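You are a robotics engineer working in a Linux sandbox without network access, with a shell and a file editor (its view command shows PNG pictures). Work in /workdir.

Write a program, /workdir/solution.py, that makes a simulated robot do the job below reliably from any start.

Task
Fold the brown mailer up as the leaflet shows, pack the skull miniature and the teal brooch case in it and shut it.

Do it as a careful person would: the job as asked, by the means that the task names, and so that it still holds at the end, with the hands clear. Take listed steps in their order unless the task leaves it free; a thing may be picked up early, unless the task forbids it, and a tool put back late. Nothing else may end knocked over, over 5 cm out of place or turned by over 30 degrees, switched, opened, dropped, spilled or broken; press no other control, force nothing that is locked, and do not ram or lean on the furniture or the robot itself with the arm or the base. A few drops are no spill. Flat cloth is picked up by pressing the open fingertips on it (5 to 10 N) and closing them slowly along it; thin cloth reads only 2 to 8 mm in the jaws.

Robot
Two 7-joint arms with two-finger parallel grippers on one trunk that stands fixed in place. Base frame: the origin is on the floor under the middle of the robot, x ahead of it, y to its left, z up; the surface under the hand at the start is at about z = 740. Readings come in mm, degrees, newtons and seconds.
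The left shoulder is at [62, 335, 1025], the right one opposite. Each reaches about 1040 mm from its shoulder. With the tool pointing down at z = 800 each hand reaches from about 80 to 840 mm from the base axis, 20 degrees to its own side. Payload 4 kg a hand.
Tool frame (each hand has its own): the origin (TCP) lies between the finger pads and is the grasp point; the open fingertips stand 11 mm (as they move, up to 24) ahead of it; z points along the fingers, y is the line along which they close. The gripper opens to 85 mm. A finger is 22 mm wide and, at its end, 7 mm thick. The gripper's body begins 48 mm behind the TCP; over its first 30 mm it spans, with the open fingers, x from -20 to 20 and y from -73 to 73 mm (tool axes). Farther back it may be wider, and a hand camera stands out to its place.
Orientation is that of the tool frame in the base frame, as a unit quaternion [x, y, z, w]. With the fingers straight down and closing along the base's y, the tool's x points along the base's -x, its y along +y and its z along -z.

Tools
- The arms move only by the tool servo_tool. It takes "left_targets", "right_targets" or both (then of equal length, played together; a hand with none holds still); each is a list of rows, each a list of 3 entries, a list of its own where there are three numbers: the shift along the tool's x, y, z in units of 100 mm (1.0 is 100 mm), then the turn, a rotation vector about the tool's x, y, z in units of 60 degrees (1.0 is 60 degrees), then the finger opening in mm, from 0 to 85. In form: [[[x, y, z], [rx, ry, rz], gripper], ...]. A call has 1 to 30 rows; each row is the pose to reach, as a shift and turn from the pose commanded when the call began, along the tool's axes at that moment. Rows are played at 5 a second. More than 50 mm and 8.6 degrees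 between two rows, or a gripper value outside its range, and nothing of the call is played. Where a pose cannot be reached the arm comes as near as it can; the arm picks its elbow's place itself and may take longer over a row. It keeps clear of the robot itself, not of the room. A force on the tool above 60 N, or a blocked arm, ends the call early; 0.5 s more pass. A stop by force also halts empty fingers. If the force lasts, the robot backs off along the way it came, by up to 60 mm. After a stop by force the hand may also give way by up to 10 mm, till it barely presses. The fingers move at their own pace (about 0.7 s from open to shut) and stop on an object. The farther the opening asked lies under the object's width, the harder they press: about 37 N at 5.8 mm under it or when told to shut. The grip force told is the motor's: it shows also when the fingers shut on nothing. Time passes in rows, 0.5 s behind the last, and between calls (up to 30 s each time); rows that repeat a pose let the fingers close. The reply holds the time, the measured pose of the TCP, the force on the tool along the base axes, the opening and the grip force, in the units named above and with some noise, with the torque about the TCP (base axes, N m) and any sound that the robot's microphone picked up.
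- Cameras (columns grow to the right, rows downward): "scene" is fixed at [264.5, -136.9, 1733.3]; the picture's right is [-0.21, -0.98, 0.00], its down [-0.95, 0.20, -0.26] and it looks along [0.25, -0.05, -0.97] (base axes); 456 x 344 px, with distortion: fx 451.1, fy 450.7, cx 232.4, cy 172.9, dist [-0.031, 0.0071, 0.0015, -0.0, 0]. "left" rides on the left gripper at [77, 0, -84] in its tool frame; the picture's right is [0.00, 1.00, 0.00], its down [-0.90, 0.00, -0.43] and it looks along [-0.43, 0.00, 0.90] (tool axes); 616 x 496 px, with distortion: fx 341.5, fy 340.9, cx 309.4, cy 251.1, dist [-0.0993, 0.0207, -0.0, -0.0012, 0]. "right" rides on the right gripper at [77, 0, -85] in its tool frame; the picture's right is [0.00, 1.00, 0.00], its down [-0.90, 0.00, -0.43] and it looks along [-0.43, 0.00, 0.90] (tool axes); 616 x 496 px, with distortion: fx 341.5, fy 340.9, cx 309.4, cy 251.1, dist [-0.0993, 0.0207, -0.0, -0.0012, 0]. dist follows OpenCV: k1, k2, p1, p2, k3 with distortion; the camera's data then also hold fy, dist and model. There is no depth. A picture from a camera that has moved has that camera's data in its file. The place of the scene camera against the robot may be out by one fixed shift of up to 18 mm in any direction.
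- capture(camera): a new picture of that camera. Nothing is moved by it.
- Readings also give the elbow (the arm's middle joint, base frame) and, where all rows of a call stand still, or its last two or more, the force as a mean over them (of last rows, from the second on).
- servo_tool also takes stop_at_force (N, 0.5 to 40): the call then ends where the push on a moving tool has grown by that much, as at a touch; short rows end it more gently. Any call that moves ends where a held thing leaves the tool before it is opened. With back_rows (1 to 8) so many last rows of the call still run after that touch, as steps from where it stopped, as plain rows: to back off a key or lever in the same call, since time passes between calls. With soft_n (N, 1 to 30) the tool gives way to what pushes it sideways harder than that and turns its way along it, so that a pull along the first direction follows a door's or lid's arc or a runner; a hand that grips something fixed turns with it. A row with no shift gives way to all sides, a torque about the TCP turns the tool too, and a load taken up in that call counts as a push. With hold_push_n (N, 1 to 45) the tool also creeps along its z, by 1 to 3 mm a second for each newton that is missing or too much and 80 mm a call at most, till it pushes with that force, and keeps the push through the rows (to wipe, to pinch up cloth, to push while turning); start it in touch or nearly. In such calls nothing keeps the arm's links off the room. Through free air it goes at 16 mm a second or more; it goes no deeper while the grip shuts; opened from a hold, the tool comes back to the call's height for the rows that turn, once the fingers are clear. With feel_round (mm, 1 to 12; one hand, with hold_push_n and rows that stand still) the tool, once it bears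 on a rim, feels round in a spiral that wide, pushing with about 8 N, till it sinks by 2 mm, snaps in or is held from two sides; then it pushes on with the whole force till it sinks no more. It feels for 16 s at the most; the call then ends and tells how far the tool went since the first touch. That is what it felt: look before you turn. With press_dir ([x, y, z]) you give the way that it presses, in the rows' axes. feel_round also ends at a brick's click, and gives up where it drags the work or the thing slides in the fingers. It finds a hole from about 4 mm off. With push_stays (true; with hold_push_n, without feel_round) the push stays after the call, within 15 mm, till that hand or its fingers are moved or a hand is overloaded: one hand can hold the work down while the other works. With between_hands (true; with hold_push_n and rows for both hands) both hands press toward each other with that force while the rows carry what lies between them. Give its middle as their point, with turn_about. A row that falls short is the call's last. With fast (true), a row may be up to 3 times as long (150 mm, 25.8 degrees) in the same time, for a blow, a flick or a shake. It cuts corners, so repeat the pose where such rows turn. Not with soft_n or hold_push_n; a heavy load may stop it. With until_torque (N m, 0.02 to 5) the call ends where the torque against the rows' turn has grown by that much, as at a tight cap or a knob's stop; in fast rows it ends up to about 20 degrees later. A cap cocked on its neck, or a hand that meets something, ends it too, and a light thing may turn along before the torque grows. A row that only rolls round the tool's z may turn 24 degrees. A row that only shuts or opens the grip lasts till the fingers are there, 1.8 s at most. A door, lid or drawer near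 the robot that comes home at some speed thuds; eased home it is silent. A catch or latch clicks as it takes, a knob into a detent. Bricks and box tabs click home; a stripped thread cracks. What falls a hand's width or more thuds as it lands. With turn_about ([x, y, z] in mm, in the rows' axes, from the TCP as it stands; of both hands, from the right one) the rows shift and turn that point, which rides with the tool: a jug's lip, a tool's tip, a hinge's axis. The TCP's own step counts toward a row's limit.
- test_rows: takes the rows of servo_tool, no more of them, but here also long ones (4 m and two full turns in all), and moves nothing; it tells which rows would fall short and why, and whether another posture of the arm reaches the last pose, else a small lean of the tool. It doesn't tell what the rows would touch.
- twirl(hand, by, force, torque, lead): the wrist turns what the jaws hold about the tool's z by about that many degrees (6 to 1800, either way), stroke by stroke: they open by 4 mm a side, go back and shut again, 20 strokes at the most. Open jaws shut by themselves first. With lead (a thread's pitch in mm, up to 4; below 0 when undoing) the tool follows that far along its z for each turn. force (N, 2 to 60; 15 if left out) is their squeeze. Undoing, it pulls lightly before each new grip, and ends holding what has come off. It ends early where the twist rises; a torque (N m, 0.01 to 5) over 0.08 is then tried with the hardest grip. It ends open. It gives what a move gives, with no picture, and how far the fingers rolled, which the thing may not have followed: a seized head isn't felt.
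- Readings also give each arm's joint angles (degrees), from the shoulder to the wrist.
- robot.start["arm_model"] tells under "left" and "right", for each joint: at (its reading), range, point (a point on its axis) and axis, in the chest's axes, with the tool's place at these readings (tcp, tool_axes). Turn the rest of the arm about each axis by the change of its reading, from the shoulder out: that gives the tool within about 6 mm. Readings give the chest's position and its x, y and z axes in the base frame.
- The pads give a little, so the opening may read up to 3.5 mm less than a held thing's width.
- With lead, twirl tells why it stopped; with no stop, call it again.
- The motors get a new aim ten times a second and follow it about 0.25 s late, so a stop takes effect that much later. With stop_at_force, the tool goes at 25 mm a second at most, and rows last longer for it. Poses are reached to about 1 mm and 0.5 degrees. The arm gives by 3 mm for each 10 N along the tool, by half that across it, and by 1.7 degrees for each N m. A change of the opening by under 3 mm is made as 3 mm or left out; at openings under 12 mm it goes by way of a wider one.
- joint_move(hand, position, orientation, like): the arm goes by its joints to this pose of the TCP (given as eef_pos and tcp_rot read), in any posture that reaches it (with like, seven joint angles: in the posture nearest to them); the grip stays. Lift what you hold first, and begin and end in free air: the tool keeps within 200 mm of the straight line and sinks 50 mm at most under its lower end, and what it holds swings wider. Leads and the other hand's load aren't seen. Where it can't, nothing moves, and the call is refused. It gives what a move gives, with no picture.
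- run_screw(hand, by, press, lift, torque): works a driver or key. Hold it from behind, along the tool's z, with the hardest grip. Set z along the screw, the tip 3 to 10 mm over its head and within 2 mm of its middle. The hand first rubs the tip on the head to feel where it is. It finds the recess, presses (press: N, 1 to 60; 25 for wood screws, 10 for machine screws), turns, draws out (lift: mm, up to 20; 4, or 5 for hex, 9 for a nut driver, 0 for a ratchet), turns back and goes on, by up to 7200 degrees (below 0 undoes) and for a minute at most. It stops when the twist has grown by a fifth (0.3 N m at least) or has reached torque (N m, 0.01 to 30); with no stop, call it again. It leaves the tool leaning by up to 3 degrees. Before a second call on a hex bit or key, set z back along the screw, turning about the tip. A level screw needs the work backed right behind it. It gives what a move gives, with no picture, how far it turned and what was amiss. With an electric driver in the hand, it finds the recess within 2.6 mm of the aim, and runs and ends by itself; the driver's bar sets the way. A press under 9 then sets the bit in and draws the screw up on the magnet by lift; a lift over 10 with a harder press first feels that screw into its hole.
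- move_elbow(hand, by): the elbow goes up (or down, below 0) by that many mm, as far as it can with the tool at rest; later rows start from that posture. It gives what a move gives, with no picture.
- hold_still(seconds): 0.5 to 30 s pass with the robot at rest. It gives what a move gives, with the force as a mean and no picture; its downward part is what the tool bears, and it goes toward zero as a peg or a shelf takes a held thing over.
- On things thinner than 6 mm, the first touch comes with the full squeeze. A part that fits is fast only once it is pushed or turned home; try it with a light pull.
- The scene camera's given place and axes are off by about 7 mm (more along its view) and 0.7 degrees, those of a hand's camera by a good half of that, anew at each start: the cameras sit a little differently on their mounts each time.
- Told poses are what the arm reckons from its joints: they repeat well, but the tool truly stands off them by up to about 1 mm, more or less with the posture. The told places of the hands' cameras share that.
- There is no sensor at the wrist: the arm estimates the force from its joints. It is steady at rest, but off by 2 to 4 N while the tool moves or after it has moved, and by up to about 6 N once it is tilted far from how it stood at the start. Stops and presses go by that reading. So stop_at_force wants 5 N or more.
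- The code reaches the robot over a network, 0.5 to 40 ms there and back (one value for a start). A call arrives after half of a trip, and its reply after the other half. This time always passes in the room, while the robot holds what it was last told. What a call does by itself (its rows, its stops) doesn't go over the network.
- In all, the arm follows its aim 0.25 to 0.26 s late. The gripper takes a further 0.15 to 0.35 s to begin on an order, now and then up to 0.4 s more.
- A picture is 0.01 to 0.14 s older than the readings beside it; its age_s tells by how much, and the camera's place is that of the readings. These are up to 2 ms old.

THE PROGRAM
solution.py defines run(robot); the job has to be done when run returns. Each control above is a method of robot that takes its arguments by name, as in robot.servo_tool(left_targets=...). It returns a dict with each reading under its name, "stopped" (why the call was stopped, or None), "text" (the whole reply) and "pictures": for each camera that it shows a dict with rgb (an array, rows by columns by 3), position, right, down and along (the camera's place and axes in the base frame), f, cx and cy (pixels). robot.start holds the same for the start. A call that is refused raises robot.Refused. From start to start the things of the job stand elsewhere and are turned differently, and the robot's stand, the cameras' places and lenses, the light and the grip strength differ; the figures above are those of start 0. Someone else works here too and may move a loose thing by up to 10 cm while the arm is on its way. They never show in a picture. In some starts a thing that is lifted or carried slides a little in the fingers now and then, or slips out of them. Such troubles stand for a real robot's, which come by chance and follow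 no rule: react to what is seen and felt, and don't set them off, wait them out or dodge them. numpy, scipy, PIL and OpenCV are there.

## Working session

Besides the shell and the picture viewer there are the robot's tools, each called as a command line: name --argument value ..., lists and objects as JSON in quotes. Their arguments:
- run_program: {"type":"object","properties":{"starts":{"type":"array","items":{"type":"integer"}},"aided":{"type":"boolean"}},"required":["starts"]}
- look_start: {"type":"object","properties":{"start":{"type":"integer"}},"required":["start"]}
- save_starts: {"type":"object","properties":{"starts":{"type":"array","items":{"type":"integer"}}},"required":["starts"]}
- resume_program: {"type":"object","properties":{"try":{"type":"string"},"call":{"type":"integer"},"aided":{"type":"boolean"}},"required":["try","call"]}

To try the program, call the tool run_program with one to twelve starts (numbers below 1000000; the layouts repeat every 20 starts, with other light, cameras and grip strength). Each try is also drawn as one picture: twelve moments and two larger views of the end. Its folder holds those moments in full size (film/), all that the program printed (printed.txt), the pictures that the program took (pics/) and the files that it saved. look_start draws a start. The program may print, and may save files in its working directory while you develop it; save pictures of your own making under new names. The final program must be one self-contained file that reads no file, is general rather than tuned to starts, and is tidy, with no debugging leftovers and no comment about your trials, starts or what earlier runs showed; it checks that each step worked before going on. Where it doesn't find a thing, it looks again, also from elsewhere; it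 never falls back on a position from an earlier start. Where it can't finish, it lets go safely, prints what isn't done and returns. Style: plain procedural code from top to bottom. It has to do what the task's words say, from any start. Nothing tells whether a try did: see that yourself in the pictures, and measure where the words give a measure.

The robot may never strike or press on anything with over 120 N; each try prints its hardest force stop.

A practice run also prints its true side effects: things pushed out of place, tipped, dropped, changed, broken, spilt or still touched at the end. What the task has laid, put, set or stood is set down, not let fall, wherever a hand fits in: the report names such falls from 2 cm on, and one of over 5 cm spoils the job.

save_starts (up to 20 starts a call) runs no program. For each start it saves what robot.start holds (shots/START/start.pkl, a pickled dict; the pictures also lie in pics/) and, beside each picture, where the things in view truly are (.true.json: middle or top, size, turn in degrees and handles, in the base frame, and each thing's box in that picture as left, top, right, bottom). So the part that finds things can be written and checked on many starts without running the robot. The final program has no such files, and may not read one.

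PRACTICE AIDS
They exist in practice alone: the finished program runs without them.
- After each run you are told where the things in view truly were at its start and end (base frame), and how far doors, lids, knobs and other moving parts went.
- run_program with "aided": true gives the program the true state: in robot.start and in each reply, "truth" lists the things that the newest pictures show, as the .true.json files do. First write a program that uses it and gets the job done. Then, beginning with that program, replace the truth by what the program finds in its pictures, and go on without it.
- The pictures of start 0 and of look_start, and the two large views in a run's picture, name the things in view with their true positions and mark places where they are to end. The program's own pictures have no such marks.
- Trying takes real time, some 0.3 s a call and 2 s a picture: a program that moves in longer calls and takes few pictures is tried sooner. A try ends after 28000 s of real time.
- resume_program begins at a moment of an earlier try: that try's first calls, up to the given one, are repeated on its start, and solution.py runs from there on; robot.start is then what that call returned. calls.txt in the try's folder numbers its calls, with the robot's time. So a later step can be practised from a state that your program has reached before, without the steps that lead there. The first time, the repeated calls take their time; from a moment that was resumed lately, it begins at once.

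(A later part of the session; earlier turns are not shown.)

```bash
cd /workdir && ls runs | tail -12 && cmp solution.py /tmp/final_d.py && echo same && cat runs/080_start54302/printed.txt && tail -40 runs/080_start54302/calls.txt | cut -c1-220
```

```text
079_start49809
079_start50907
079_start51004
079_start52110
080_start53200
080_start54302
080_start55403
080_start56508
080_start57615
080_start58717
080_start59818
080_start60919
same
Trouble: the side flap stayed flat
Once more: lock the left side.
Trouble: the side flap stayed flat
Once more: lock the left side.
Trouble: the arm was stopped: stopped in row 4 (right hand): the arm was blocked; the commanded pose is now the measured one
The right hand is not clear: the arm was stopped: stopped in row 3 (right hand): the arm was blocked (hand on something outside); the commanded pose is now the measured one
Once more: bend the flaps of the lid.
Trouble: the arm was stopped: stopped in row 3 (right hand): the arm was blocked; the commanded pose is now the measured one
The right hand is not clear: the arm was stopped: stopped in row 3 (right hand): the arm was blocked (hand on something outside); the commanded pose is now the measured one
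Once more: bend the flaps of the lid.
Trouble: the arm was stopped: stopped in row 2 (right hand): the arm was blocked; the commanded pose is now the measured one
The right hand is not clear: the arm was stopped: stopped in row 3 (right hand): the arm was blocked (hand on something outside); the commanded pose is now the measured one
The right hand is not clear: the arm was stopped: stopped in row 3 (right hand): the arm was blocked (hand on something outside); the commanded pose is now the measured one
Not done: bend the flaps of the lid, shut the lid.
353 674.8 s servo_tool
354 679.9 s servo_tool
355 681.6 s servo_tool
356 683.2 s servo_tool
357 684.7 s servo_tool
358 685.8 s servo_tool
359 688.9 s servo_tool
360 690.2 s servo_tool
361 691.2 s servo_tool
362 695.0 s servo_tool
363 695.0 s capture
364 696.6 s servo_tool
365 702.2 s joint_move
366 705.2 s servo_tool
367 706.4 s servo_tool
368 707.7 s servo_tool
369 708.6 s servo_tool
370 709.9 s servo_tool
371 711.0 s servo_tool
372 713.3 s servo_tool
373 714.9 s servo_tool
374 715.9 s servo_tool
375 719.2 s servo_tool
376 719.2 s capture
377 723.3 s servo_tool
378 724.4 s servo_tool
379 725.7 s servo_tool
380 726.5 s servo_tool
381 727.9 s servo_tool
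382 729.2 s servo_tool
383 732.0 s servo_tool
384 733.6 s servo_tool
385 734.6 s servo_tool
386 738.7 s servo_tool
387 738.7 s capture
388 739.7 s servo_tool
389 741.0 s servo_tool
390 743.1 s servo_tool
391 744.6 s servo_tool
392 745.6 s servo_tool
```

```bash
cd /workdir && python dev/ends.py 080 && cat src/4_job.py
```

```text
# ---------------------------------------------------------------- looking

def look(h, pose):
    if step_count(S.aim[h], pose, 1, 1) > 1:
        approach(h, [pose])
    return analyse(h, S.robot.capture(camera=h)['pictures'][h])


def look_pose(h, shift):
    """Beside and above the mailer, with the camera about where it is already."""
    s = SIDE[h]
    v, tilt, camera = (-35, -10, V) if S.aim[h][1][0, 0] > 0.5 else (10, 0, -V)
    point = np.array([140 * s, v, 240]) + np.multiply(shift, (s, 1, 1))
    return easiest(h, [hand(point, lean(20 * s, tilt), turn(UP, roll) @ camera, 85) for roll in (0, 20, -20)])


def inspect(hands, *creases):
    """Find the mailer's place anew, and tell how far these creases are folded."""
    views = []
    for shift in ((0, 0, 0), (10, -40, 50), (50, 20, 30)):
        views += [look(h, look_pose(h, shift)) for h in hands]
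        if locate(views, creases):
            return np.array([S.angles[name] for name in creases])
    raise Trouble('the mailer is not to be seen')


def survey():
    """Look at the flat blank from all round. That also tells how the cameras sit on the hands."""
    if S.reply['right_elbow'][1] < -400:        # raising the elbow brings it in from the wall
        S.reply = S.robot.move_elbow(hand='right', by=100)
    for _ in range(3):
        views = []
        for h, s in SIDE.items():
            poses = [hand((0, 0, 240), lean(0, -25), V, 85), hand((60 * s, 50, 200), lean(15 * s, -5), V, 85),
                     hand((0, 10, 220), -UP, -s * U, 85), hand((60 * s, 0, 150), -UP, -V, 85),
                     hand((110 * s, 20, 240), lean(20 * s, 0), -V, 85)]
            approach(h, poses)
            views += [look(h, pose) for pose in poses]
            if h == 'left':
                withdraw(h)
        guess = search(views[::3], np.arange(-180, 180, 5), 500)
        place, agreeing = fit_outline(views, guess, PANELS, calibrate=True)
        if agreeing > 400:
            set_frame(*place[:2], wrap(place[2]))
            measure_table(views)
            return True
        S.mount = {h: np.zeros(6) for h in SIDE}
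        set_frame(S.place[0], np.clip(guess[1], -150, 150), SQUARE)
        withdraw('right')
    return False


def find_items(names):
    """Look over the table on the right for these items and note their places. Returns the views."""
    views, S.items = [], {}
    for x, y in ((0, -230), (10, -350), (-40, -120), (50, -420), (0, 60)):
        poses = [(np.array([S.edge + 120 + x, S.lane + y - 3 * tilt, S.table + 290]),
                  turn(UP, SQUARE + roll) @ tool_axes(lean(tilt, 0), -V), 85)
                 for roll in (0, 25, -25, 50, -50) for tilt in (-12, 12)]
        views.append(look('right', easiest('right', poses)))
        if len(views) > 1:
            for name in set(names) - set(S.items):
                place = find_item(views, name, (S.edge + 130, S.lane + y), 260)
                if place is not None:
                    S.items[name] = place
            if len(S.items) == len(names):
                break
    return views


# ---------------------------------------------------------------- handling the items

def item_pose(name, place, w, opening, tilt=0):
    """The right hand across an item's width, with its fingertips w over the table."""
    axes = turn(UP, place[2]) @ turn(V, tilt) @ tool_axes(lean(0, -10), -V)
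    return np.r_[place[:2], S.table + w] - axes[:, 2] * tip_length(ITEMS[name].width), axes, opening


def finger_room(name, place):
    """How far the fingers would be from the other item and the mailer's flaps, with the item at this place."""
    fingers = place[:2] + np.outer((1, -1), (cos(place[2]), sin(place[2]))) * (ITEMS[name].width / 2 + 15)
    things = [(other, np.array([ITEMS[key].width, ITEMS[key].length]) / 2)
              for key, other in S.items.items() if key != name] + [(S.place, (140, 75))]
    beyond = [np.abs((fingers - middle[:2]) @ turn(UP, middle[2])[:2, :2]) - half for middle, half in things]
    return np.linalg.norm(np.maximum(beyond, 0), axis=2).min()


def grip_place(name):
    """The item's place with a turn that is easy for the wrist and leaves room for the fingers."""
    place = S.items[name]
    yaws = SQUARE + wrap(place[2] - SQUARE + np.array([0, ITEMS[name].period]), 180)
    return max((np.r_[place[:2], yaw] for yaw in yaws),
               key=lambda grip: min(25, finger_room(name, grip)) - abs(grip[2] - SQUARE) / 10)


def freer_spot(name, place):
    spots = [place + (60 * cos(a), 60 * sin(a), 0) for a in range(180, 361, 30)]
    return max(spots, key=lambda s: min(40, finger_room(name, s)) - 0.3 * abs(s[0] - S.edge - 115))


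def drag(name, place, spot, height=ITEM_HEIGHT):
    """Slide an item with a fingertip on its top."""
    top, end = (item_pose(name, (*where[:2], SQUARE), height + 3, 0) for where in (place, spot))
    approach('right', [shifted(top, 80 * UP), top, end])
    hold_down('right', top, 8)
    move({'right': [(np.r_[end[0][:2], S.aim['right'][0][2]], *end[1:])]}, mm=5, **pressing_down('right', 8))
    move({'right': [shifted(S.aim['right'], 80 * UP)]})


def holds(name):
    return abs(S.reply['right_opening'] - ITEMS[name].width) < 5 and S.aim['right'][2] == 0


def still_holds(name):
    if not holds(name):
        print(f'The {name} slipped from the fingers.')
    return holds(name)


def pick_up(name, onward):
    """Take an item, looking at it again on the way down. False if it is gone, hemmed in or not gripped."""
    width, place = ITEMS[name].width, grip_place(name)
    if finger_room(name, place) < 12:
        drag(name, place, freer_spot(name, place))
        return False
    approach('right', [item_pose(name, place, w, 85) for w in (110, 7, 35)] + onward)
    for w in (110, 50):
        move({'right': [item_pose(name, place, w, 85)]})
        found = find_item([look('right', S.aim['right'])], name, place[:2], 30, 0.65, shaded=True)
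        if found is not None:
            change = wrap(found - place, np.array([360, 360, ITEMS[name].period]))
            place = place + change * (0.5 if np.abs(change).max() < 10 else 1)
        elif np.linalg.norm(place[:2] - S.lost_at) > 10:
            S.lost_at = place[:2]
            return False
    move({'right': [item_pose(name, place, 28, width + 22)]})
    if not move({'right': [item_pose(name, place, 7, width + 22)]}, stop_at_force=10):
        jaws('right', 0)
    gripped = holds(name)
    if not gripped:
        print(f'The fingers missed the {name}.')
        jaws('right', 85)
    move({'right': [item_pose(name, place, 32, S.aim['right'][2])]})
    return gripped and still_holds(name)


def set_down(name, pose, gap):
    """Lower the held item until it touches or reaches this pose, and draw the fingers off it."""
    move({'right': [pose]}, mm=3, stop_at_force=12)
    jaws('right', ITEMS[name].width + gap)
    position, axes, opening = S.aim['right']
    move({'right': [(position - 30 * axes[:, 2], axes, opening)]}, mm=20)


def parking_spot(name, views):
    """The nearest roomy place on the table that is out of the way of the folding."""
    points = map_points(4)
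    room = 4 * cv2.distanceTransform(cv2.medianBlur(free_table(views), 7), cv2.DIST_L2, 5)
    for key, other in S.items.items():
        distance = np.linalg.norm(points[..., :2] - other[:2], axis=2)
        room = np.minimum(room, distance - 45) if key != name else np.where(distance < 45, np.maximum(room, 30), room)
    x, beyond = points[..., 0] - S.edge, S.lane - points[..., 1]
    barred = (np.abs(x - 115) > 55) | (beyond < 345)
    score = np.minimum(room, 60) - 0.15 * beyond - 0.02 * np.abs(x - 110) - 1e3 * barred
    return points[np.unravel_index(score.argmax(), score.shape)][:2]


def put_aside(name, spot):
    """Set the held item down at a spot, turned so that the elbow stays in."""
    down = easiest('right', [item_pose(name, (*spot, SQUARE + roll), 7, 0) for roll in (-30, -60, 0, 30, 60)])
    move({'right': [shifted(down, 25 * UP), shifted(down, 7 * UP)]})
    if still_holds(name):
        set_down(name, down, 22)


def clear_the_way():
    """Put aside any item that lies where the blank or the right hand will come."""
    for _ in range(8):
        views = find_items(ITEMS)
        if len(S.items) < len(ITEMS):
            raise Trouble('not found: the ' + ', the '.join(set(ITEMS) - set(S.items)))
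        name = max(S.items, key=lambda key: S.items[key][1])
        if S.items[name][1] < S.lane - 310:
            return True
        if pick_up(name, []):
            put_aside(name, parking_spot(name, views))
    raise Trouble('the items are in the way')


def look_inside(name):
    """The item's place and the height of its top, if it lies in the mailer; else None."""
    for u in (20, -10, 50):
        view = look('right', hand((u, -10, 160), lean(u / 4, -5), -V, 85))
        for height, score in ((CARD + ITEM_HEIGHT, 0.65), (CARD + 2 * ITEM_HEIGHT, 1.1)):
            place = find_item([view], name, S.place[:2], 55, score, height)
            if place is not None:
                return place, height
    return None


def lies_outside(name):
    """True if the item is seen on the table beside the mailer."""
    find_items([key for key in ITEMS if key not in S.packed])
    inspect(['left'])
    return name in S.items and (np.abs(in_plan(S.items[name])) > (80, DEPTH)).any()


def carry_in(name):
    """Take an item from the table and lay it in the free half of the mailer. False if it did not get there."""
    def over(u, w, tilt):
        return item_pose(name, np.r_[to_base((u, 3, 0))[:2], S.place[2]], w, 0, tilt)

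    berth = ITEMS[name].berth
    for taken in S.packed.values():
        berth = np.copysign(berth, -taken)
    tilt = -12 * np.sign(berth)
    way = [over(215, 32, 0), over(150, 88, 0), over(berth / 2, 88, tilt)]
    way_down = [over(berth, 45, tilt), over(berth, 26, tilt)]
    if not pick_up(name, way + way_down):
        return False
    room_to_turn = shifted(S.aim['right'], max(0, 215 - in_plan(S.aim['right'][0])[0]) * U)
    move({'right': [room_to_turn] + way})
    blocked = holds(name) and move({'right': way_down}, mm=5, stop_at_force=20)
    arrived = still_holds(name) and not blocked
    if arrived:
        set_down(name, over(berth, 15, tilt), 7)
    move({'right': [shifted(way[-1], 12 * UP, S.aim['right'][2])]}, mm=20)
    if holds(name):
        move({'right': way[::-1]})
        set_down(name, over(215, 7, 0), 22)
    return arrived


def settle(name, place, height):
    """Slide a packed item clear of where the lid's flaps come down. True if it lay so already."""
    half = np.abs(turn(UP, place[2] - S.place[2])[:2, :2]) @ (ITEMS[name].width / 2, ITEMS[name].length / 2)
    now = in_plan(place)
    wanted = np.clip(now, half - (48, 38), (48, 53) - half)
    if not set(S.packed) - {name}:      # the first item leaves one half free
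        wanted[0] = np.copysign(48 - half[0], now[0])
    S.packed[name] = wanted[0]
    if np.abs(wanted - now).max() < 5:
        return True
    inset = np.clip(now, -30, 30) - now
    drag(name, to_base((*now + inset, 0)), to_base((*wanted + inset, 0)), height)
    return False


# ---------------------------------------------------------------- the steps, each with its check

def expect(**folds):
    """Say how the creases should now stand; the pictures are read with that in mind."""
    for ending, angle in folds.items():
        S.angles.update({name: angle for name in PANELS if name.endswith(ending.replace('_', ' '))})


def bring_to_edge():
    goal = np.array([S.edge + 46, S.lane, SQUARE])
    for _ in range(8):
        if (np.abs(wrap(S.place - goal)) < (12, 15, 4)).all():
            return True
        slide_blank(*plan_slide(goal))
        withdraw('right')
        inspect(['left'])
    return False


def fold_back_wall():
    if S.angles['back wall'] < 20:
        if not bring_to_edge():
            return False
        start_back_wall()
        expect(back_wall=39)
    hold_flap()
    if inspect(['left'], 'back wall')[0] < 20:
        raise Trouble('the back wall stayed flat')
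    crease_back_wall()
    expect(back_wall=91, back_ear=-39)
    return inspect(['left'], 'back wall')[0] > 75


def fold_front_wall():
    crease_front_wall()
    expect(front_wall=89, front_ear=-30)
    return inspect(['right', 'left'], 'front wall', 'back wall')[0] > 72


def draw_from_edge():
    goal = np.array([S.edge + 92, S.lane, SQUARE])
    push_back(goal)
    inspect(['left'])
    return (np.abs(wrap(S.place - goal)) < (15, 25, 6)).all()


def tuck_ears(h):
    if h == 'right':
        release_front()
        clear_the_way()
        inspect(['left', 'right'])
    hold_front(OTHER[h])
    fold_ears(h)
    expect(back_wall=81, **{h + '_front_ear': 86, h + '_back_ear': 83})
    return inspect([h], 'back wall', h + ' front ear', h + ' back ear')[1:].min() > 70


def stand_back_wall():
    hold_front('left')
    raise_back_wall('right')
    expect(back_wall=90)
    return inspect(['right'], 'back wall')[0] > 83


def lock_side(h):
    outer, top, inner = (f'{h} {part}' for part in ('outer wall', 'wall top', 'inner wall'))
    hold_front(OTHER[h])
    roll_side(h, creased=S.angles[top] > 0)
    S.angles.update({outer: 90, top: 94, inner: 85})
    if seat_tab(h):
        S.clicked.add(h)
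    if h == 'left':
        release_front()
    wall = inspect(['left', 'right'] if h == 'left' else [h], outer)[0]
    if wall < 6:
        S.angles.update({outer: 0, top: 0, inner: 0})
        raise Trouble('the side flap stayed flat')
    return h in S.clicked and wall > 65


def pack(name):
    S.packed.pop(name, None)
    if lies_outside(name) and not carry_in(name):
        return False
    for _ in range(3):
        inspect(['right', 'left'])
        seen = look_inside(name)
        if seen is None or settle(name, *seen):
            break
    return seen is not None


def bend_lid_flaps():
    hold_front('left')
    crease_wing('right')
    release_front()
    crease_tuck_flap('left')
    crease_wing('left')
    release_wing('right')
    release_wing('left')
    expect(wing=102, tuck_flap=48)
    return inspect(['left', 'right'], 'lid', 'tuck flap')[1] > 25


def shut():
    hold_side('right')
    inspect(['left'])
    down = shut_lid('left')
    move({'right': [shifted(S.aim['right'], 25 * UP), shifted(S.aim['right'], (25, 0, 50))]})
    expect(lid=90, tuck_flap=88)
    lid, flap = inspect(['left', 'right'], 'lid', 'tuck flap')
    return down and lid > 85 and flap > 70


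def let_go():
    """Open both hands a little and take them off the work."""
    for h in SIDE:
        try:
            for name in filter(holds, ITEMS if h == 'right' else ()):
                set_down(name, shifted(S.aim[h], (S.table + 7 - fingertips(h)[2]) * UP), 7)
            jaws(h, min(85, S.reply[h + '_opening'] + 20))
            position, axes, opening = S.aim[h]
            move({h: [(position - 60 * axes[:, 2], axes, opening)]}, mm=20, loosely=True)
            withdraw(h)
        except (Trouble, S.robot.Refused) as trouble:
            print(f'The {h} hand is not clear: {trouble}')
    S.holder = None


def attempt(what, step, arguments, tries):
    """Do a step until it is seen to have worked."""
    for count in range(tries):
        if count:
            print(f'Once more: {what}.')
        try:
            if step(*arguments):
                return True
        except (Trouble, S.robot.Refused) as trouble:
            print(f'Trouble: {trouble}')
            let_go()
            try:
                inspect(['left'])
            except (Trouble, S.robot.Refused):
                pass
    return False


def begin(robot):
    start = robot.start
    S.robot, S.reply, S.clicks = robot, start, 0
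    S.chest = np.array(start['chest position'], float)
    S.arms = {h: {key: np.array(start['arm_model'][h][key], float)
                  for key in ('axis', 'point', 'at', 'range', 'tcp', 'tool_axes')} for h in SIDE}
    S.aim = {h: (None, None, min(85, start[h + '_opening'])) for h in SIDE}
    S.aim = {h: measured(h) for h in SIDE}      # the poses last commanded
    S.pushing = dict.fromkeys(SIDE, False)
    S.holder = None                             # the hand that pinches the front wall
    S.mount = {h: np.zeros(6) for h in SIDE}    # how far each camera sits off its given place
    S.tints = {h: [] for h in SIDE}             # the table's colour in each camera's pictures
    S.table, S.headroom = 740.0, 130            # the table's height, and a safe height over it
    S.edge, S.lane = None, 30.0                 # x of the table's edge and y of the work, measured in the survey
    S.angles = dict.fromkeys(PANELS, 0)         # how far each crease is folded
    S.clicked = set()                           # the sides whose tab was heard to go home
    S.items, S.packed = {}, {}                  # the items' places on the table, and their u in the mailer
    S.lost_at = np.zeros(2)                     # where a close look last missed an item
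    set_frame(540, S.lane, SQUARE)              # the survey first looks straight ahead


STEPS = [('find the mailer', survey, (), 2),
         ('make room for the mailer', clear_the_way, (), 2),
         ('fold the back wall', fold_back_wall, (), 3),
         ('fold the front wall', fold_front_wall, (), 3),
         ('draw the mailer from the edge', draw_from_edge, (), 3),
         ('fold the left ears', tuck_ears, ('left',), 3),
         ('fold the right ears', tuck_ears, ('right',), 3),
         ('stand the back wall upright', stand_back_wall, (), 3),
         ('lock the right side', lock_side, ('right',), 5),
         ('lock the left side', lock_side, ('left',), 5),
         *((f'pack the {name}', pack, (name,), 8) for name in ITEMS),
         ('bend the flaps of the lid', bend_lid_flaps, (), 3),
         ('shut the lid', shut, (), 3)]


def run(robot):
    begin(robot)
    for i, step in enumerate(STEPS):
        if not attempt(*step):
            let_go()
            print('Not done: ' + ', '.join(what for what, *_ in STEPS[i:]) + '.')
            return
    print('The mailer is folded, packed and shut.')
```

View /workdir/view/s.png

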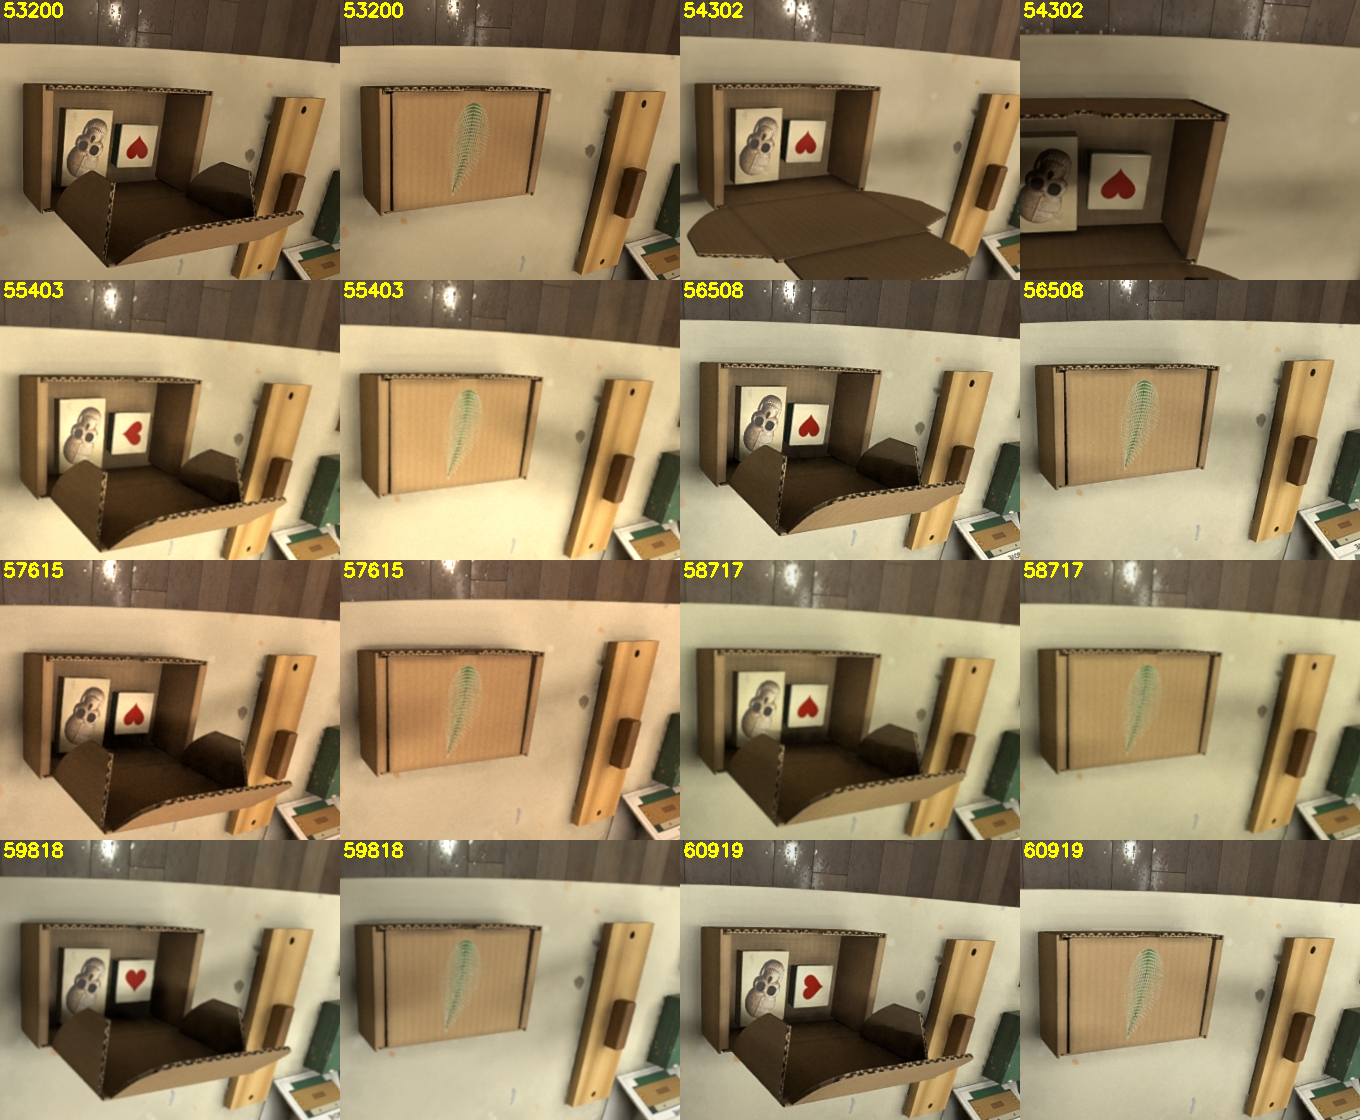

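```bash
cd /workdir && cat src/3_steps.py
```

```text
# ---------------------------------------------------------------- folding

def plan_slide(goal):
    """The next stretch of the flat blank's way, and the two notches (u, v) that steer it."""
    def about_middle(place, sign):
        return np.r_[place[:2] + sign * (turn(UP, place[2]) @ (52 * V))[:2], place[2]]

    def spread(pair, place):
        return abs((turn(UP, place[2]) @ np.r_[np.subtract(*pair), 0])[1])

    first = about_middle(S.place, 1)
    way = about_middle(goal, 1) - first
    way[2] = wrap(way[2])
    if abs(way[2]) < 3 + min(7, abs(way[0]) / 4):
        pairs = [[(u, np.copysign(52.5, -way[0])) for u in (-125.5, 125.5)]]
    else:
        s = np.sign(way[2])
        pairs = [[(-125.5 * s, 52.5), (125.5 * s, -52.5)], [(67 * s, 208.9), (-125.5 * s, -52.5)]]
        way[0] += interp(abs(way[2]), [25, 50, 60], [0, 30, -25])
        way[2] = np.clip(way[2], -50, 50)
        way[:2] *= min(1, 1.2 * abs(way[2]) / max(1, np.linalg.norm(way[:2])))
    count = int(np.abs(way / (15, 15, 5)).max()) + 2
    route = [about_middle(place, -1) for place in np.linspace(first, first + way, count)]
    pair = max(pairs, key=lambda p: min(230, *(spread(p, place) for place in route)) - 500 * (spread(p, S.place) < 130))
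    return list(takewhile(lambda place: spread(pair, place) > 130, route)), pair


def slide_blank(route, notches):
    """Steer the blank over the table between two fingertips set in its notches."""
    def in_notch(place, notch, camera, gap=0.0):
        axes = turn(UP, place[2])
        point = np.r_[place[:2], S.table] + axes @ (*notch, 0)
        tool = tool_axes([interp(point[0], [680, 740], [0, 0.14]), 0, -1], camera)
        for normal, extra in (*zip((axes[:, :2] * np.sign(notch)).T, (gap, gap)), (UP, 0)):
            point = point + normal * (np.abs(tool.T @ normal) @ (11, 7, 0) + extra)
        return point - tool[:, 2] * tip_length(0), tool, 0

    ways = {}
    notches = sorted(notches, key=lambda notch: in_notch(route[0], notch, U)[0][1])
    for h, notch in zip(('right', 'left'), notches):
        camera = -SIDE[h] * U
        beside = in_notch(route[0], notch, camera, 6)
        way = [beside] + [in_notch(place, notch, camera) for place in route]
        approach(h, [shifted(beside, 25 * UP)] + way)
        move({h: [shifted(beside, 5 * UP)]})
        height = -0.5
        if move({h: [shifted(beside, -5 * UP)]}, mm=2, stop_at_force=6):
            height = np.clip(measured(h)[0][2] - beside[0][2] - 0.5, -1.5, 0.5)
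        away = in_notch(route[-1], notch, camera, 4)
        ways[h] = [shifted(pose, height * UP) for pose in way] + [shifted(away, 3 * UP), shifted(away, 40 * UP)]
    move({h: way[:2] for h, way in ways.items()}, mm=4)
    move({h: way[2:] for h, way in ways.items()}, mm=10)
    set_frame(*route[-1][:2], wrap(route[-1][2]))


def on_wall(v, angle, u, r):
    """Point on the outer face of the front (v = -1) or back (v = 1) wall, r from its crease."""
    return np.array([u, v * (DEPTH + r * cos(angle) + 1.4 * sin(angle)),
                     1.4 + r * sin(angle) - 1.4 * cos(angle)])


def way_round_edge():
    """Down past the edge of the front wall, where that overhangs the table."""
    return [leading((33, v, w), lean(-12, tilt), -V, V) for v, w, tilt in ((-128, 50, -22), (-124, -19, -30))]


def start_back_wall():
    """Hold the back wall down and lift the rest of the blank by its overhanging front edge."""
    def under(angle, r, crease):
        point = on_wall(-1, angle, interp(angle, [10, 70], [30, 50]), r) + (DEPTH + crease) * V
        z = lean(interp(angle, [10, 70], [-20, 15]), interp(angle, [15, 80], [-46, -5]))
        return leading(point, z, -V, V)

    hold = hand((-35, 82, CARD), lean(0, 20), V, 60)
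    approach('left', [shifted(hold, 80 * UP), hold])
    hold_down('left', hold, 20)
    way_in = way_round_edge() + [under(-22, 48, -DEPTH)]
    lift = [under(a, 146, DEPTH) for a in span(-1, 97, 5)]
    way_out = [under(a, 146, DEPTH) for a in span(97, 35, 9)] + [under(35, 200, DEPTH)]
    way_out.append(hand((170, -50, 190), lean(10, -10), -V))
    approach('right', way_in + lift + way_out)
    move({'right': way_in})
    move({'right': lift}, mm=14)
    move({'right': way_out}, mm=25)
    move({'left': [shifted(S.aim['left'], (0, 10, 40)), shifted(S.aim['left'], (-30, 0, 160))]}, mm=25)
    S.headroom = 250


def hold_flap():
    """Tip the floor down on the table again by its right flap, and hold it there."""
    z = lean(14, 0)
    tip = [hand((176, DEPTH - 60 * cos(a), CARD + 7 + 60 * sin(a)), z, U) for a in span(60, 0, 6)]
    hold = hand((176, 0, CARD), z, U, 54)
    approach('right', [shifted(tip[0], 40 * UP)] + tip + [hold])
    move({'right': tip}, mm=8)
    jaws('right', 54)
    hold_down('right', hold, 20)


def crease_back_wall():
    """Fold the back wall right over and press it, so that it springs back to upright."""
    def behind(angle):
        point = on_wall(1, angle, interp(angle, [105, 130], [-95, -10]), interp(angle, [105, 130], [113, 56]))
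        return leading(point, lean(interp(angle, [95, 130], [-48, -4]), 0), V, -V)

    way_in = [hand((-190, 160, 70), lean(-48, 0), V), behind(20)]
    fold = [behind(a) for a in span(20, 145, 5)]
    approach('left', way_in + fold)
    move({'left': way_in})
    move({'left': fold}, mm=14)
    move({'left': [shifted(S.aim['left'], -10 * min(1, k / 14) * V) for k in range(1, 25)]},
         **pressing_down('left', 45))
    move({'left': [behind(a) for a in span(157, 85, 8)] + [hand((-190, 130, 130), lean(-48, 0), V)]}, mm=20)


def crease_front_wall():
    """The same for the front wall, which overhangs the table's edge."""
    def before(angle, r):
        z = lean(interp(angle, [10, 90], [-15, 25]), interp(angle, [20, 80], [-45, -4]))
        return leading(on_wall(-1, angle, interp(angle, [20, 90], [35, 55]), r), z, -V, V)

    z = lean(0, -13)
    hold = hand((-55, 18, CARD), z, -V, 70)
    way_in = [hand((-55, -60, 70), z, -V, 70), hand((-55, 8, 45), z, -V, 70), shifted(hold, 35 * UP)]
    approach('left', way_in + [hold])
    move({'left': way_in})
    hold_down('left', hold, 25)
    way_in = [hand((100, -160, 150), lean(0, -10), -V)] + way_round_edge() + [before(-20, 50)]
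    fold = [before(a, interp(a, [90, 135], [49, 53])) for a in span(-20, 145, 7)]
    way_out = [before(a, 52) for a in (160, 140, 120, 100, 80)] + [before(80, 90), hand((190, -60, 170), -UP, -V)]
    approach('right', way_in + fold + way_out)
    move({'right': way_in})
    move({'right': fold}, mm=10)
    move({'right': [shifted(S.aim['right'], 9 * min(1, k / 12) * V) for k in range(1, 20)]},
         **pressing_down('right', 45))
    move({'right': way_out})
    move({'left': [shifted(S.aim['left'], (0, -22, 75)), shifted(S.aim['left'], (-110, -70, 130))]})


def front_grip(h, w, opening):
    return hand((50 * SIDE[h], -DEPTH, w), lean(12 * SIDE[h], 0), SIDE[h] * U, opening)


def hold_front(h):
    """Pinch the front wall, to keep the mailer still for the other hand."""
    if S.holder == h and S.reply[h + '_opening'] > CARD / 3:
        return
    release_front()
    way = [shifted(front_grip(h, 80, 36), (10 * SIDE[h], -4, 0)), front_grip(h, 25, 36)]
    approach(h, way)
    move({h: way})
    move({h: [front_grip(h, 25, 0)] * 4}, mm=6)
    if S.reply[h + '_opening'] < CARD / 3:
        raise Trouble('the fingers missed the front wall')
    S.holder, S.angles['front wall'] = h, 90


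def release_front():
    h, S.holder = S.holder, None
    if h:
        jaws(h, 30)
        move({h: [shifted(S.aim[h], (8 * SIDE[h], 0, 60)), shifted(S.aim[h], (120 * SIDE[h], -20, 150))]})


def push_back(goal):
    """Carry the mailer by its front wall from the table's edge to where it is finished."""
    hold_front('right')
    move({'right': [front_grip('right', 28, 0)]})
    set_frame(*goal)
    move({'right': [front_grip('right', 28, 0), front_grip('right', 25, 0)]}, mm=15)


def ear_sweep(s, v):
    """Shut fingers take an ear from behind and fold it flat against its wall."""
    z = lean(55 * s, 9) if v > 0 else lean(35 * s, -6)
    path = [hand((101 * s, 105 * v, 24), z, -V), hand((101 * s, 92 * v, 24), z, -V)]
    for b in span(-12, 174, 10):
        if v > 0:
            z = lean(s * interp(b, [30, 70, 110], [55, 46, 28]), interp(b, [-12, 30, 70, 110], [9, 0, -15, -28]))
            height = interp(b, [40, 105, 150], [21, 28, 17])     # rising lifts the ear over the slot
        else:
            z = lean(s * interp(b, [0, 60], [35, 22]), interp(b, [100, 160], [-6, 2]))
            height = 23
        along, outward = s * cos(b) * U - v * sin(b) * V, s * sin(b) * U + v * cos(b) * V
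        crease = np.array([80 * s, DEPTH * v, 1.4 + height])
        path.append(against(crease + interp(b, [-12, 10, 60], [30, 35, 32]) * along + 1.4 * outward, outward, z, -V))
    return path


def fold_ears(h):
    s = SIDE[h]
    back, front = ear_sweep(s, 1), ear_sweep(s, -1)
    way_in = [shifted(back[0], (70 * s, -20, 110)), shifted(back[0], (45 * s, 0, 35)), back[0]]
    across = [shifted(back[-1], -28 * V), hand((42 * s, -2, 22), lean(22 * s, -20), -V),
              hand((60 * s, -25, 100), lean(22 * s, -15), -V), shifted(front[0], (20 * s, 0, 80)), front[0]]
    way_out = [shifted(front[-1], (-8 * s, 14, 0)), hand((42 * s, -16, 30), lean(15 * s, -4), -V),
               hand((50 * s, -25, 95), lean(15 * s, -6), -V), hand((170 * s, -40, 130), lean(25 * s, -6), -V)]
    approach(h, way_in + back + across + front + way_out)
    move({h: way_in})
    move({h: back}, mm=10)
    move({h: across})
    move({h: front}, mm=10)
    move({h: way_out})


def raise_back_wall(h):
    """Push the back wall a little past upright, by the lid's wing."""
    s = SIDE[h]
    push = [against(on_wall(1, a, 92 * s, 113), sin(a) * V - cos(a) * UP, lean(52 * s, 15), -V)
            for a in span(68, 97, 5)]
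    way_in = [shifted(push[0], (80 * s, 10, 0)), push[0]]
    approach(h, way_in + push)
    move({h: way_in})
    move({h: push}, mm=10)
    move({h: push[::-1] + way_in[:1]})


def roll_side(h, creased):
    """Raise a side wall and roll it over the ears. The other hand tips the mailer to let a finger under."""
    s, holder = SIDE[h], OTHER[h]

    def finger(which, point, tilt, opening, back=0):
        """Pose with the inner (1) or outer (-1) fingertip at a point (u, w)."""
        z = lean(s * tilt, 0)
        inward = np.sign(tool_axes(z, -V)[:, 1] @ (-s * U))
        return hand((s * point[0], -7, point[1]), z, -V, opening, which * inward * (opening / 2 + back) * V)

    def on_flap(crease, angle, r):
        return np.add(crease, (r * cos(angle) + 1.4 * sin(angle), r * sin(angle) - 1.4 * cos(angle)))

    if creased:
        up = [finger(-1, on_flap((83.2, 1.4), a, interp(a, [60, 88], [48, 55])), 55, 0) for a in span(20, 88, 5)]
        over = [finger(-1, (85, w), tilt, opening)
                for w, tilt, opening in ((56, 55, 20), (53, 55, 40), (51, 50, 52), (49, 15, 52))]
    else:
        up = [finger(1, on_flap((83.2, 1.4 + interp(a, [0, 20], [10, 0])), a, 103), interp(a, [30, 88], [48, 25]), 0, 7)
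              for a in span(5, 88, 5)]
        over = [finger(1, on_flap((83.2, 59.5), 90 + a, 45), interp(a, [0, 80], [25, 3]),
                       interp(a, [0, 80], [0, 62]), 7) for a in span(7, 90, 7)]
    for a in span(6.6, 66, 7):
        point = on_flap((76.3, 59.5), 180 + a, interp(a, [0, 50], [38, 50]))
        over.append(finger(1, point, interp(a, [0, 45], [3, 0]), 84.6 + interp(a, [0, 45, 66], [16, 6, 1]) - point[0]))
    beside = shifted(up[0], (35 * s, 0, 4))
    approach(h, [shifted(beside, 60 * UP), beside] + up + over)

    level, pivot = S.aim[holder], 205 if h == 'right' else 85
    tipped = turned(level, (-s * pivot, 0, 0), V, -s * np.degrees(42 / (pivot + 200)))
    move({h: [beside], holder: [level if creased else shifted(tipped, -UP)]}, mm=15)
    move({h: [up[0]]}, mm=15)
    move({holder: [level]}, mm=8)
    if measured(holder)[0][2] > level[0][2] + 5:
        raise Trouble('the mailer slid in the fingers')
    move({h: up}, mm=12)
    move({h: over}, mm=8)


def seat_tab(h):
    """Squeeze the rolled wall shut, wipe its tab down into the slot and press it home. True if it clicked."""
    def astride(u, w, opening):
        return hand((SIDE[h] * u, -7, w), -UP, -V, opening)

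    clicks = S.clicks
    for w, grip in ((15, 7), (17, 5), (12, 7)):
        squeeze = [astride(84.6 - max(g, 9.7) / 2, w, g) for g in (24, 24, 20, 20, 16, 16, 12, 12, *[grip] * 5)]
        move({h: squeeze})
        move({h: [astride(79.8, 4, grip)] * 3}, mm=2)
        move({h: [astride(80, 7, 13)] * 3})
        if S.clicks > clicks:
            break
    move({h: [astride(80, 7, 34)] * 2 + [astride(80, 75, 34), astride(78, 72, 0)]})
    jaws(h, 0)
    move({h: [astride(78, 52, 0)]}, mm=2)
    move({h: [astride(78, 85, 0), shifted(astride(170, 120, 0), -23 * V)]})
    return S.clicks > clicks


# ---------------------------------------------------------------- shutting

def crease_wing(h):
    """Fold a wing against the lid; the jaws end shut on both."""
    s = SIDE[h]
    z = lean(72 * s, 0)
    forward_finger = np.sign(tool_axes(z, UP)[:, 1] @ -V)
    fold = []
    for b in span(-15, 165, 10):
        u = 71.5 + 37 * cos(b) + 1.4 * sin(b) + interp(b, [0, 60, 120, 160], [-6, 3, 3, 0])
        v = DEPTH - 37 * sin(b) + 1.4 * cos(b)
        opening = interp(b, [-15, 60], [30, 48]) if b < 90 else interp(b, [140, 165], [58, 55]) - v
        offset = forward_finger * (opening / 2 + interp(b, [75, 105], [7, 0])) * V
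        fold.append(hand((s * u, v, 119), z, UP, opening, offset))
    way_in = [shifted(fold[0], (90 * s, 15, 20)), shifted(fold[0], 12 * V), fold[0]]
    approach(h, way_in + fold)
    move({h: way_in})
    move({h: fold + [hand((36 * s, 50, 119), z, UP)] * 3}, mm=10)
    if S.reply[h + '_opening'] < 1.6 * CARD:
        raise Trouble('the fingers missed the wing')


def release_wing(h):
    s = SIDE[h]
    z = lean(72 * s, 0)
    move({h: [hand((40 * s, 42, 119), z, UP, 40), hand((85 * s, 38, 119), z, UP, 48)]}, mm=10)
    move({h: [hand((200 * s, 38, 160), z, UP, 48)]})


def crease_tuck_flap(h):
    s = SIDE[h]
    fold = []
    for a in span(-15, 112, 10):
        normal = cos(a) * V + sin(a) * UP
        point = np.array([25 * s, DEPTH - 35 * sin(a), 158.8 + 35 * cos(a)]) + 1.4 * normal
        fold.append(against(point, normal, lean(8 * s, 0), -V))
    way_in = [shifted(fold[0], (40 * s, -20, 70)), shifted(fold[0], (0, 10, 50)), fold[0]]
    way_out = [shifted(fold[-1], (0, -20, 20)), shifted(fold[-1], (30 * s, -35, 90))]
    approach(h, way_in + fold + way_out)
    move({h: way_in})
    move({h: fold}, mm=10)
    move({h: way_out})


def hold_side(h):
    """Press on top of a side wall from outside, clear of the lid's way."""
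    s = SIDE[h]
    hold = hand((82 * s, 0, 61), lean(80 * s, 0), UP, 60, -11 * U)
    approach(h, [shifted(hold, (90 * s, 0, 90)), hold])
    move({h: [shifted(hold, 35 * UP)]})
    hold_down(h, hold, 22)


def lid_points(lid, flap, on_lid, on_flap):
    """Points on the outside of the lid and of the tuck flap, so far from the crease between them."""
    along = [np.array([0, -sin(a), cos(a)]) for a in (lid, lid + flap)]
    outward = [np.array([0, cos(a), sin(a)]) for a in (lid, lid + flap)]
    crease = np.array([0, DEPTH, 59.4]) + 99.4 * along[0]
    return crease - on_lid * along[0] + 1.4 * outward[0], crease + on_flap * along[1] + 1.4 * outward[1]


def shut_lid(h):
    """With one finger on the lid and one on the tuck flap, bend the flap in and lower the lid.

    True if nothing kept the fingers from going all the way down.
    """
    def pinch(lid, flap, on_lid, on_flap):
        rear, front = lid_points(lid, flap, on_lid, on_flap)
        return hand((rear + front) / 2, np.cross(rear - front, U), camera, np.linalg.norm(rear - front))

    def press(lid, opening, tilt):
        across = turn(U, tilt) @ V
        return hand(lid_points(lid, 90, 26, 0)[0] - across * opening / 2, np.cross(across, U), camera, opening)

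    camera = SIDE[h] * U
    lower = [hand(lid_points(a, interp(a, [0, 45], [62, 68]), 18, 35)[1] + 23 * V, -UP, camera, 46)
             for a in span(-10, 40, 5)]
    bend = [pinch(*row) for row in np.linspace((45, 68, 18, 35), (51, 112, 28, 27), 7)] + [pinch(54, 121, 28, 26)]
    enter = [pinch(*row) for row in np.linspace((58, 122, 28, 26), (70, 115, 28, 24), 4)]
    home = [press(73, 45, 10)] + [press(lid, 56, 0) for lid in (75, 80, 85, 90, 93)]
    approach(h, [shifted(lower[0], 30 * UP)] + lower + bend + enter + home)
    move({h: lower}, mm=8)
    move({h: bend + bend[-1:] * 4}, mm=4)       # the jaws lag, and the flap must be bent before it meets the wall
    move({h: enter + home}, mm=4)
    down = measured(h)[0][2] < home[-1][0][2] + 4
    move({h: [shifted(S.aim[h], 100 * UP)]})
    return down
```

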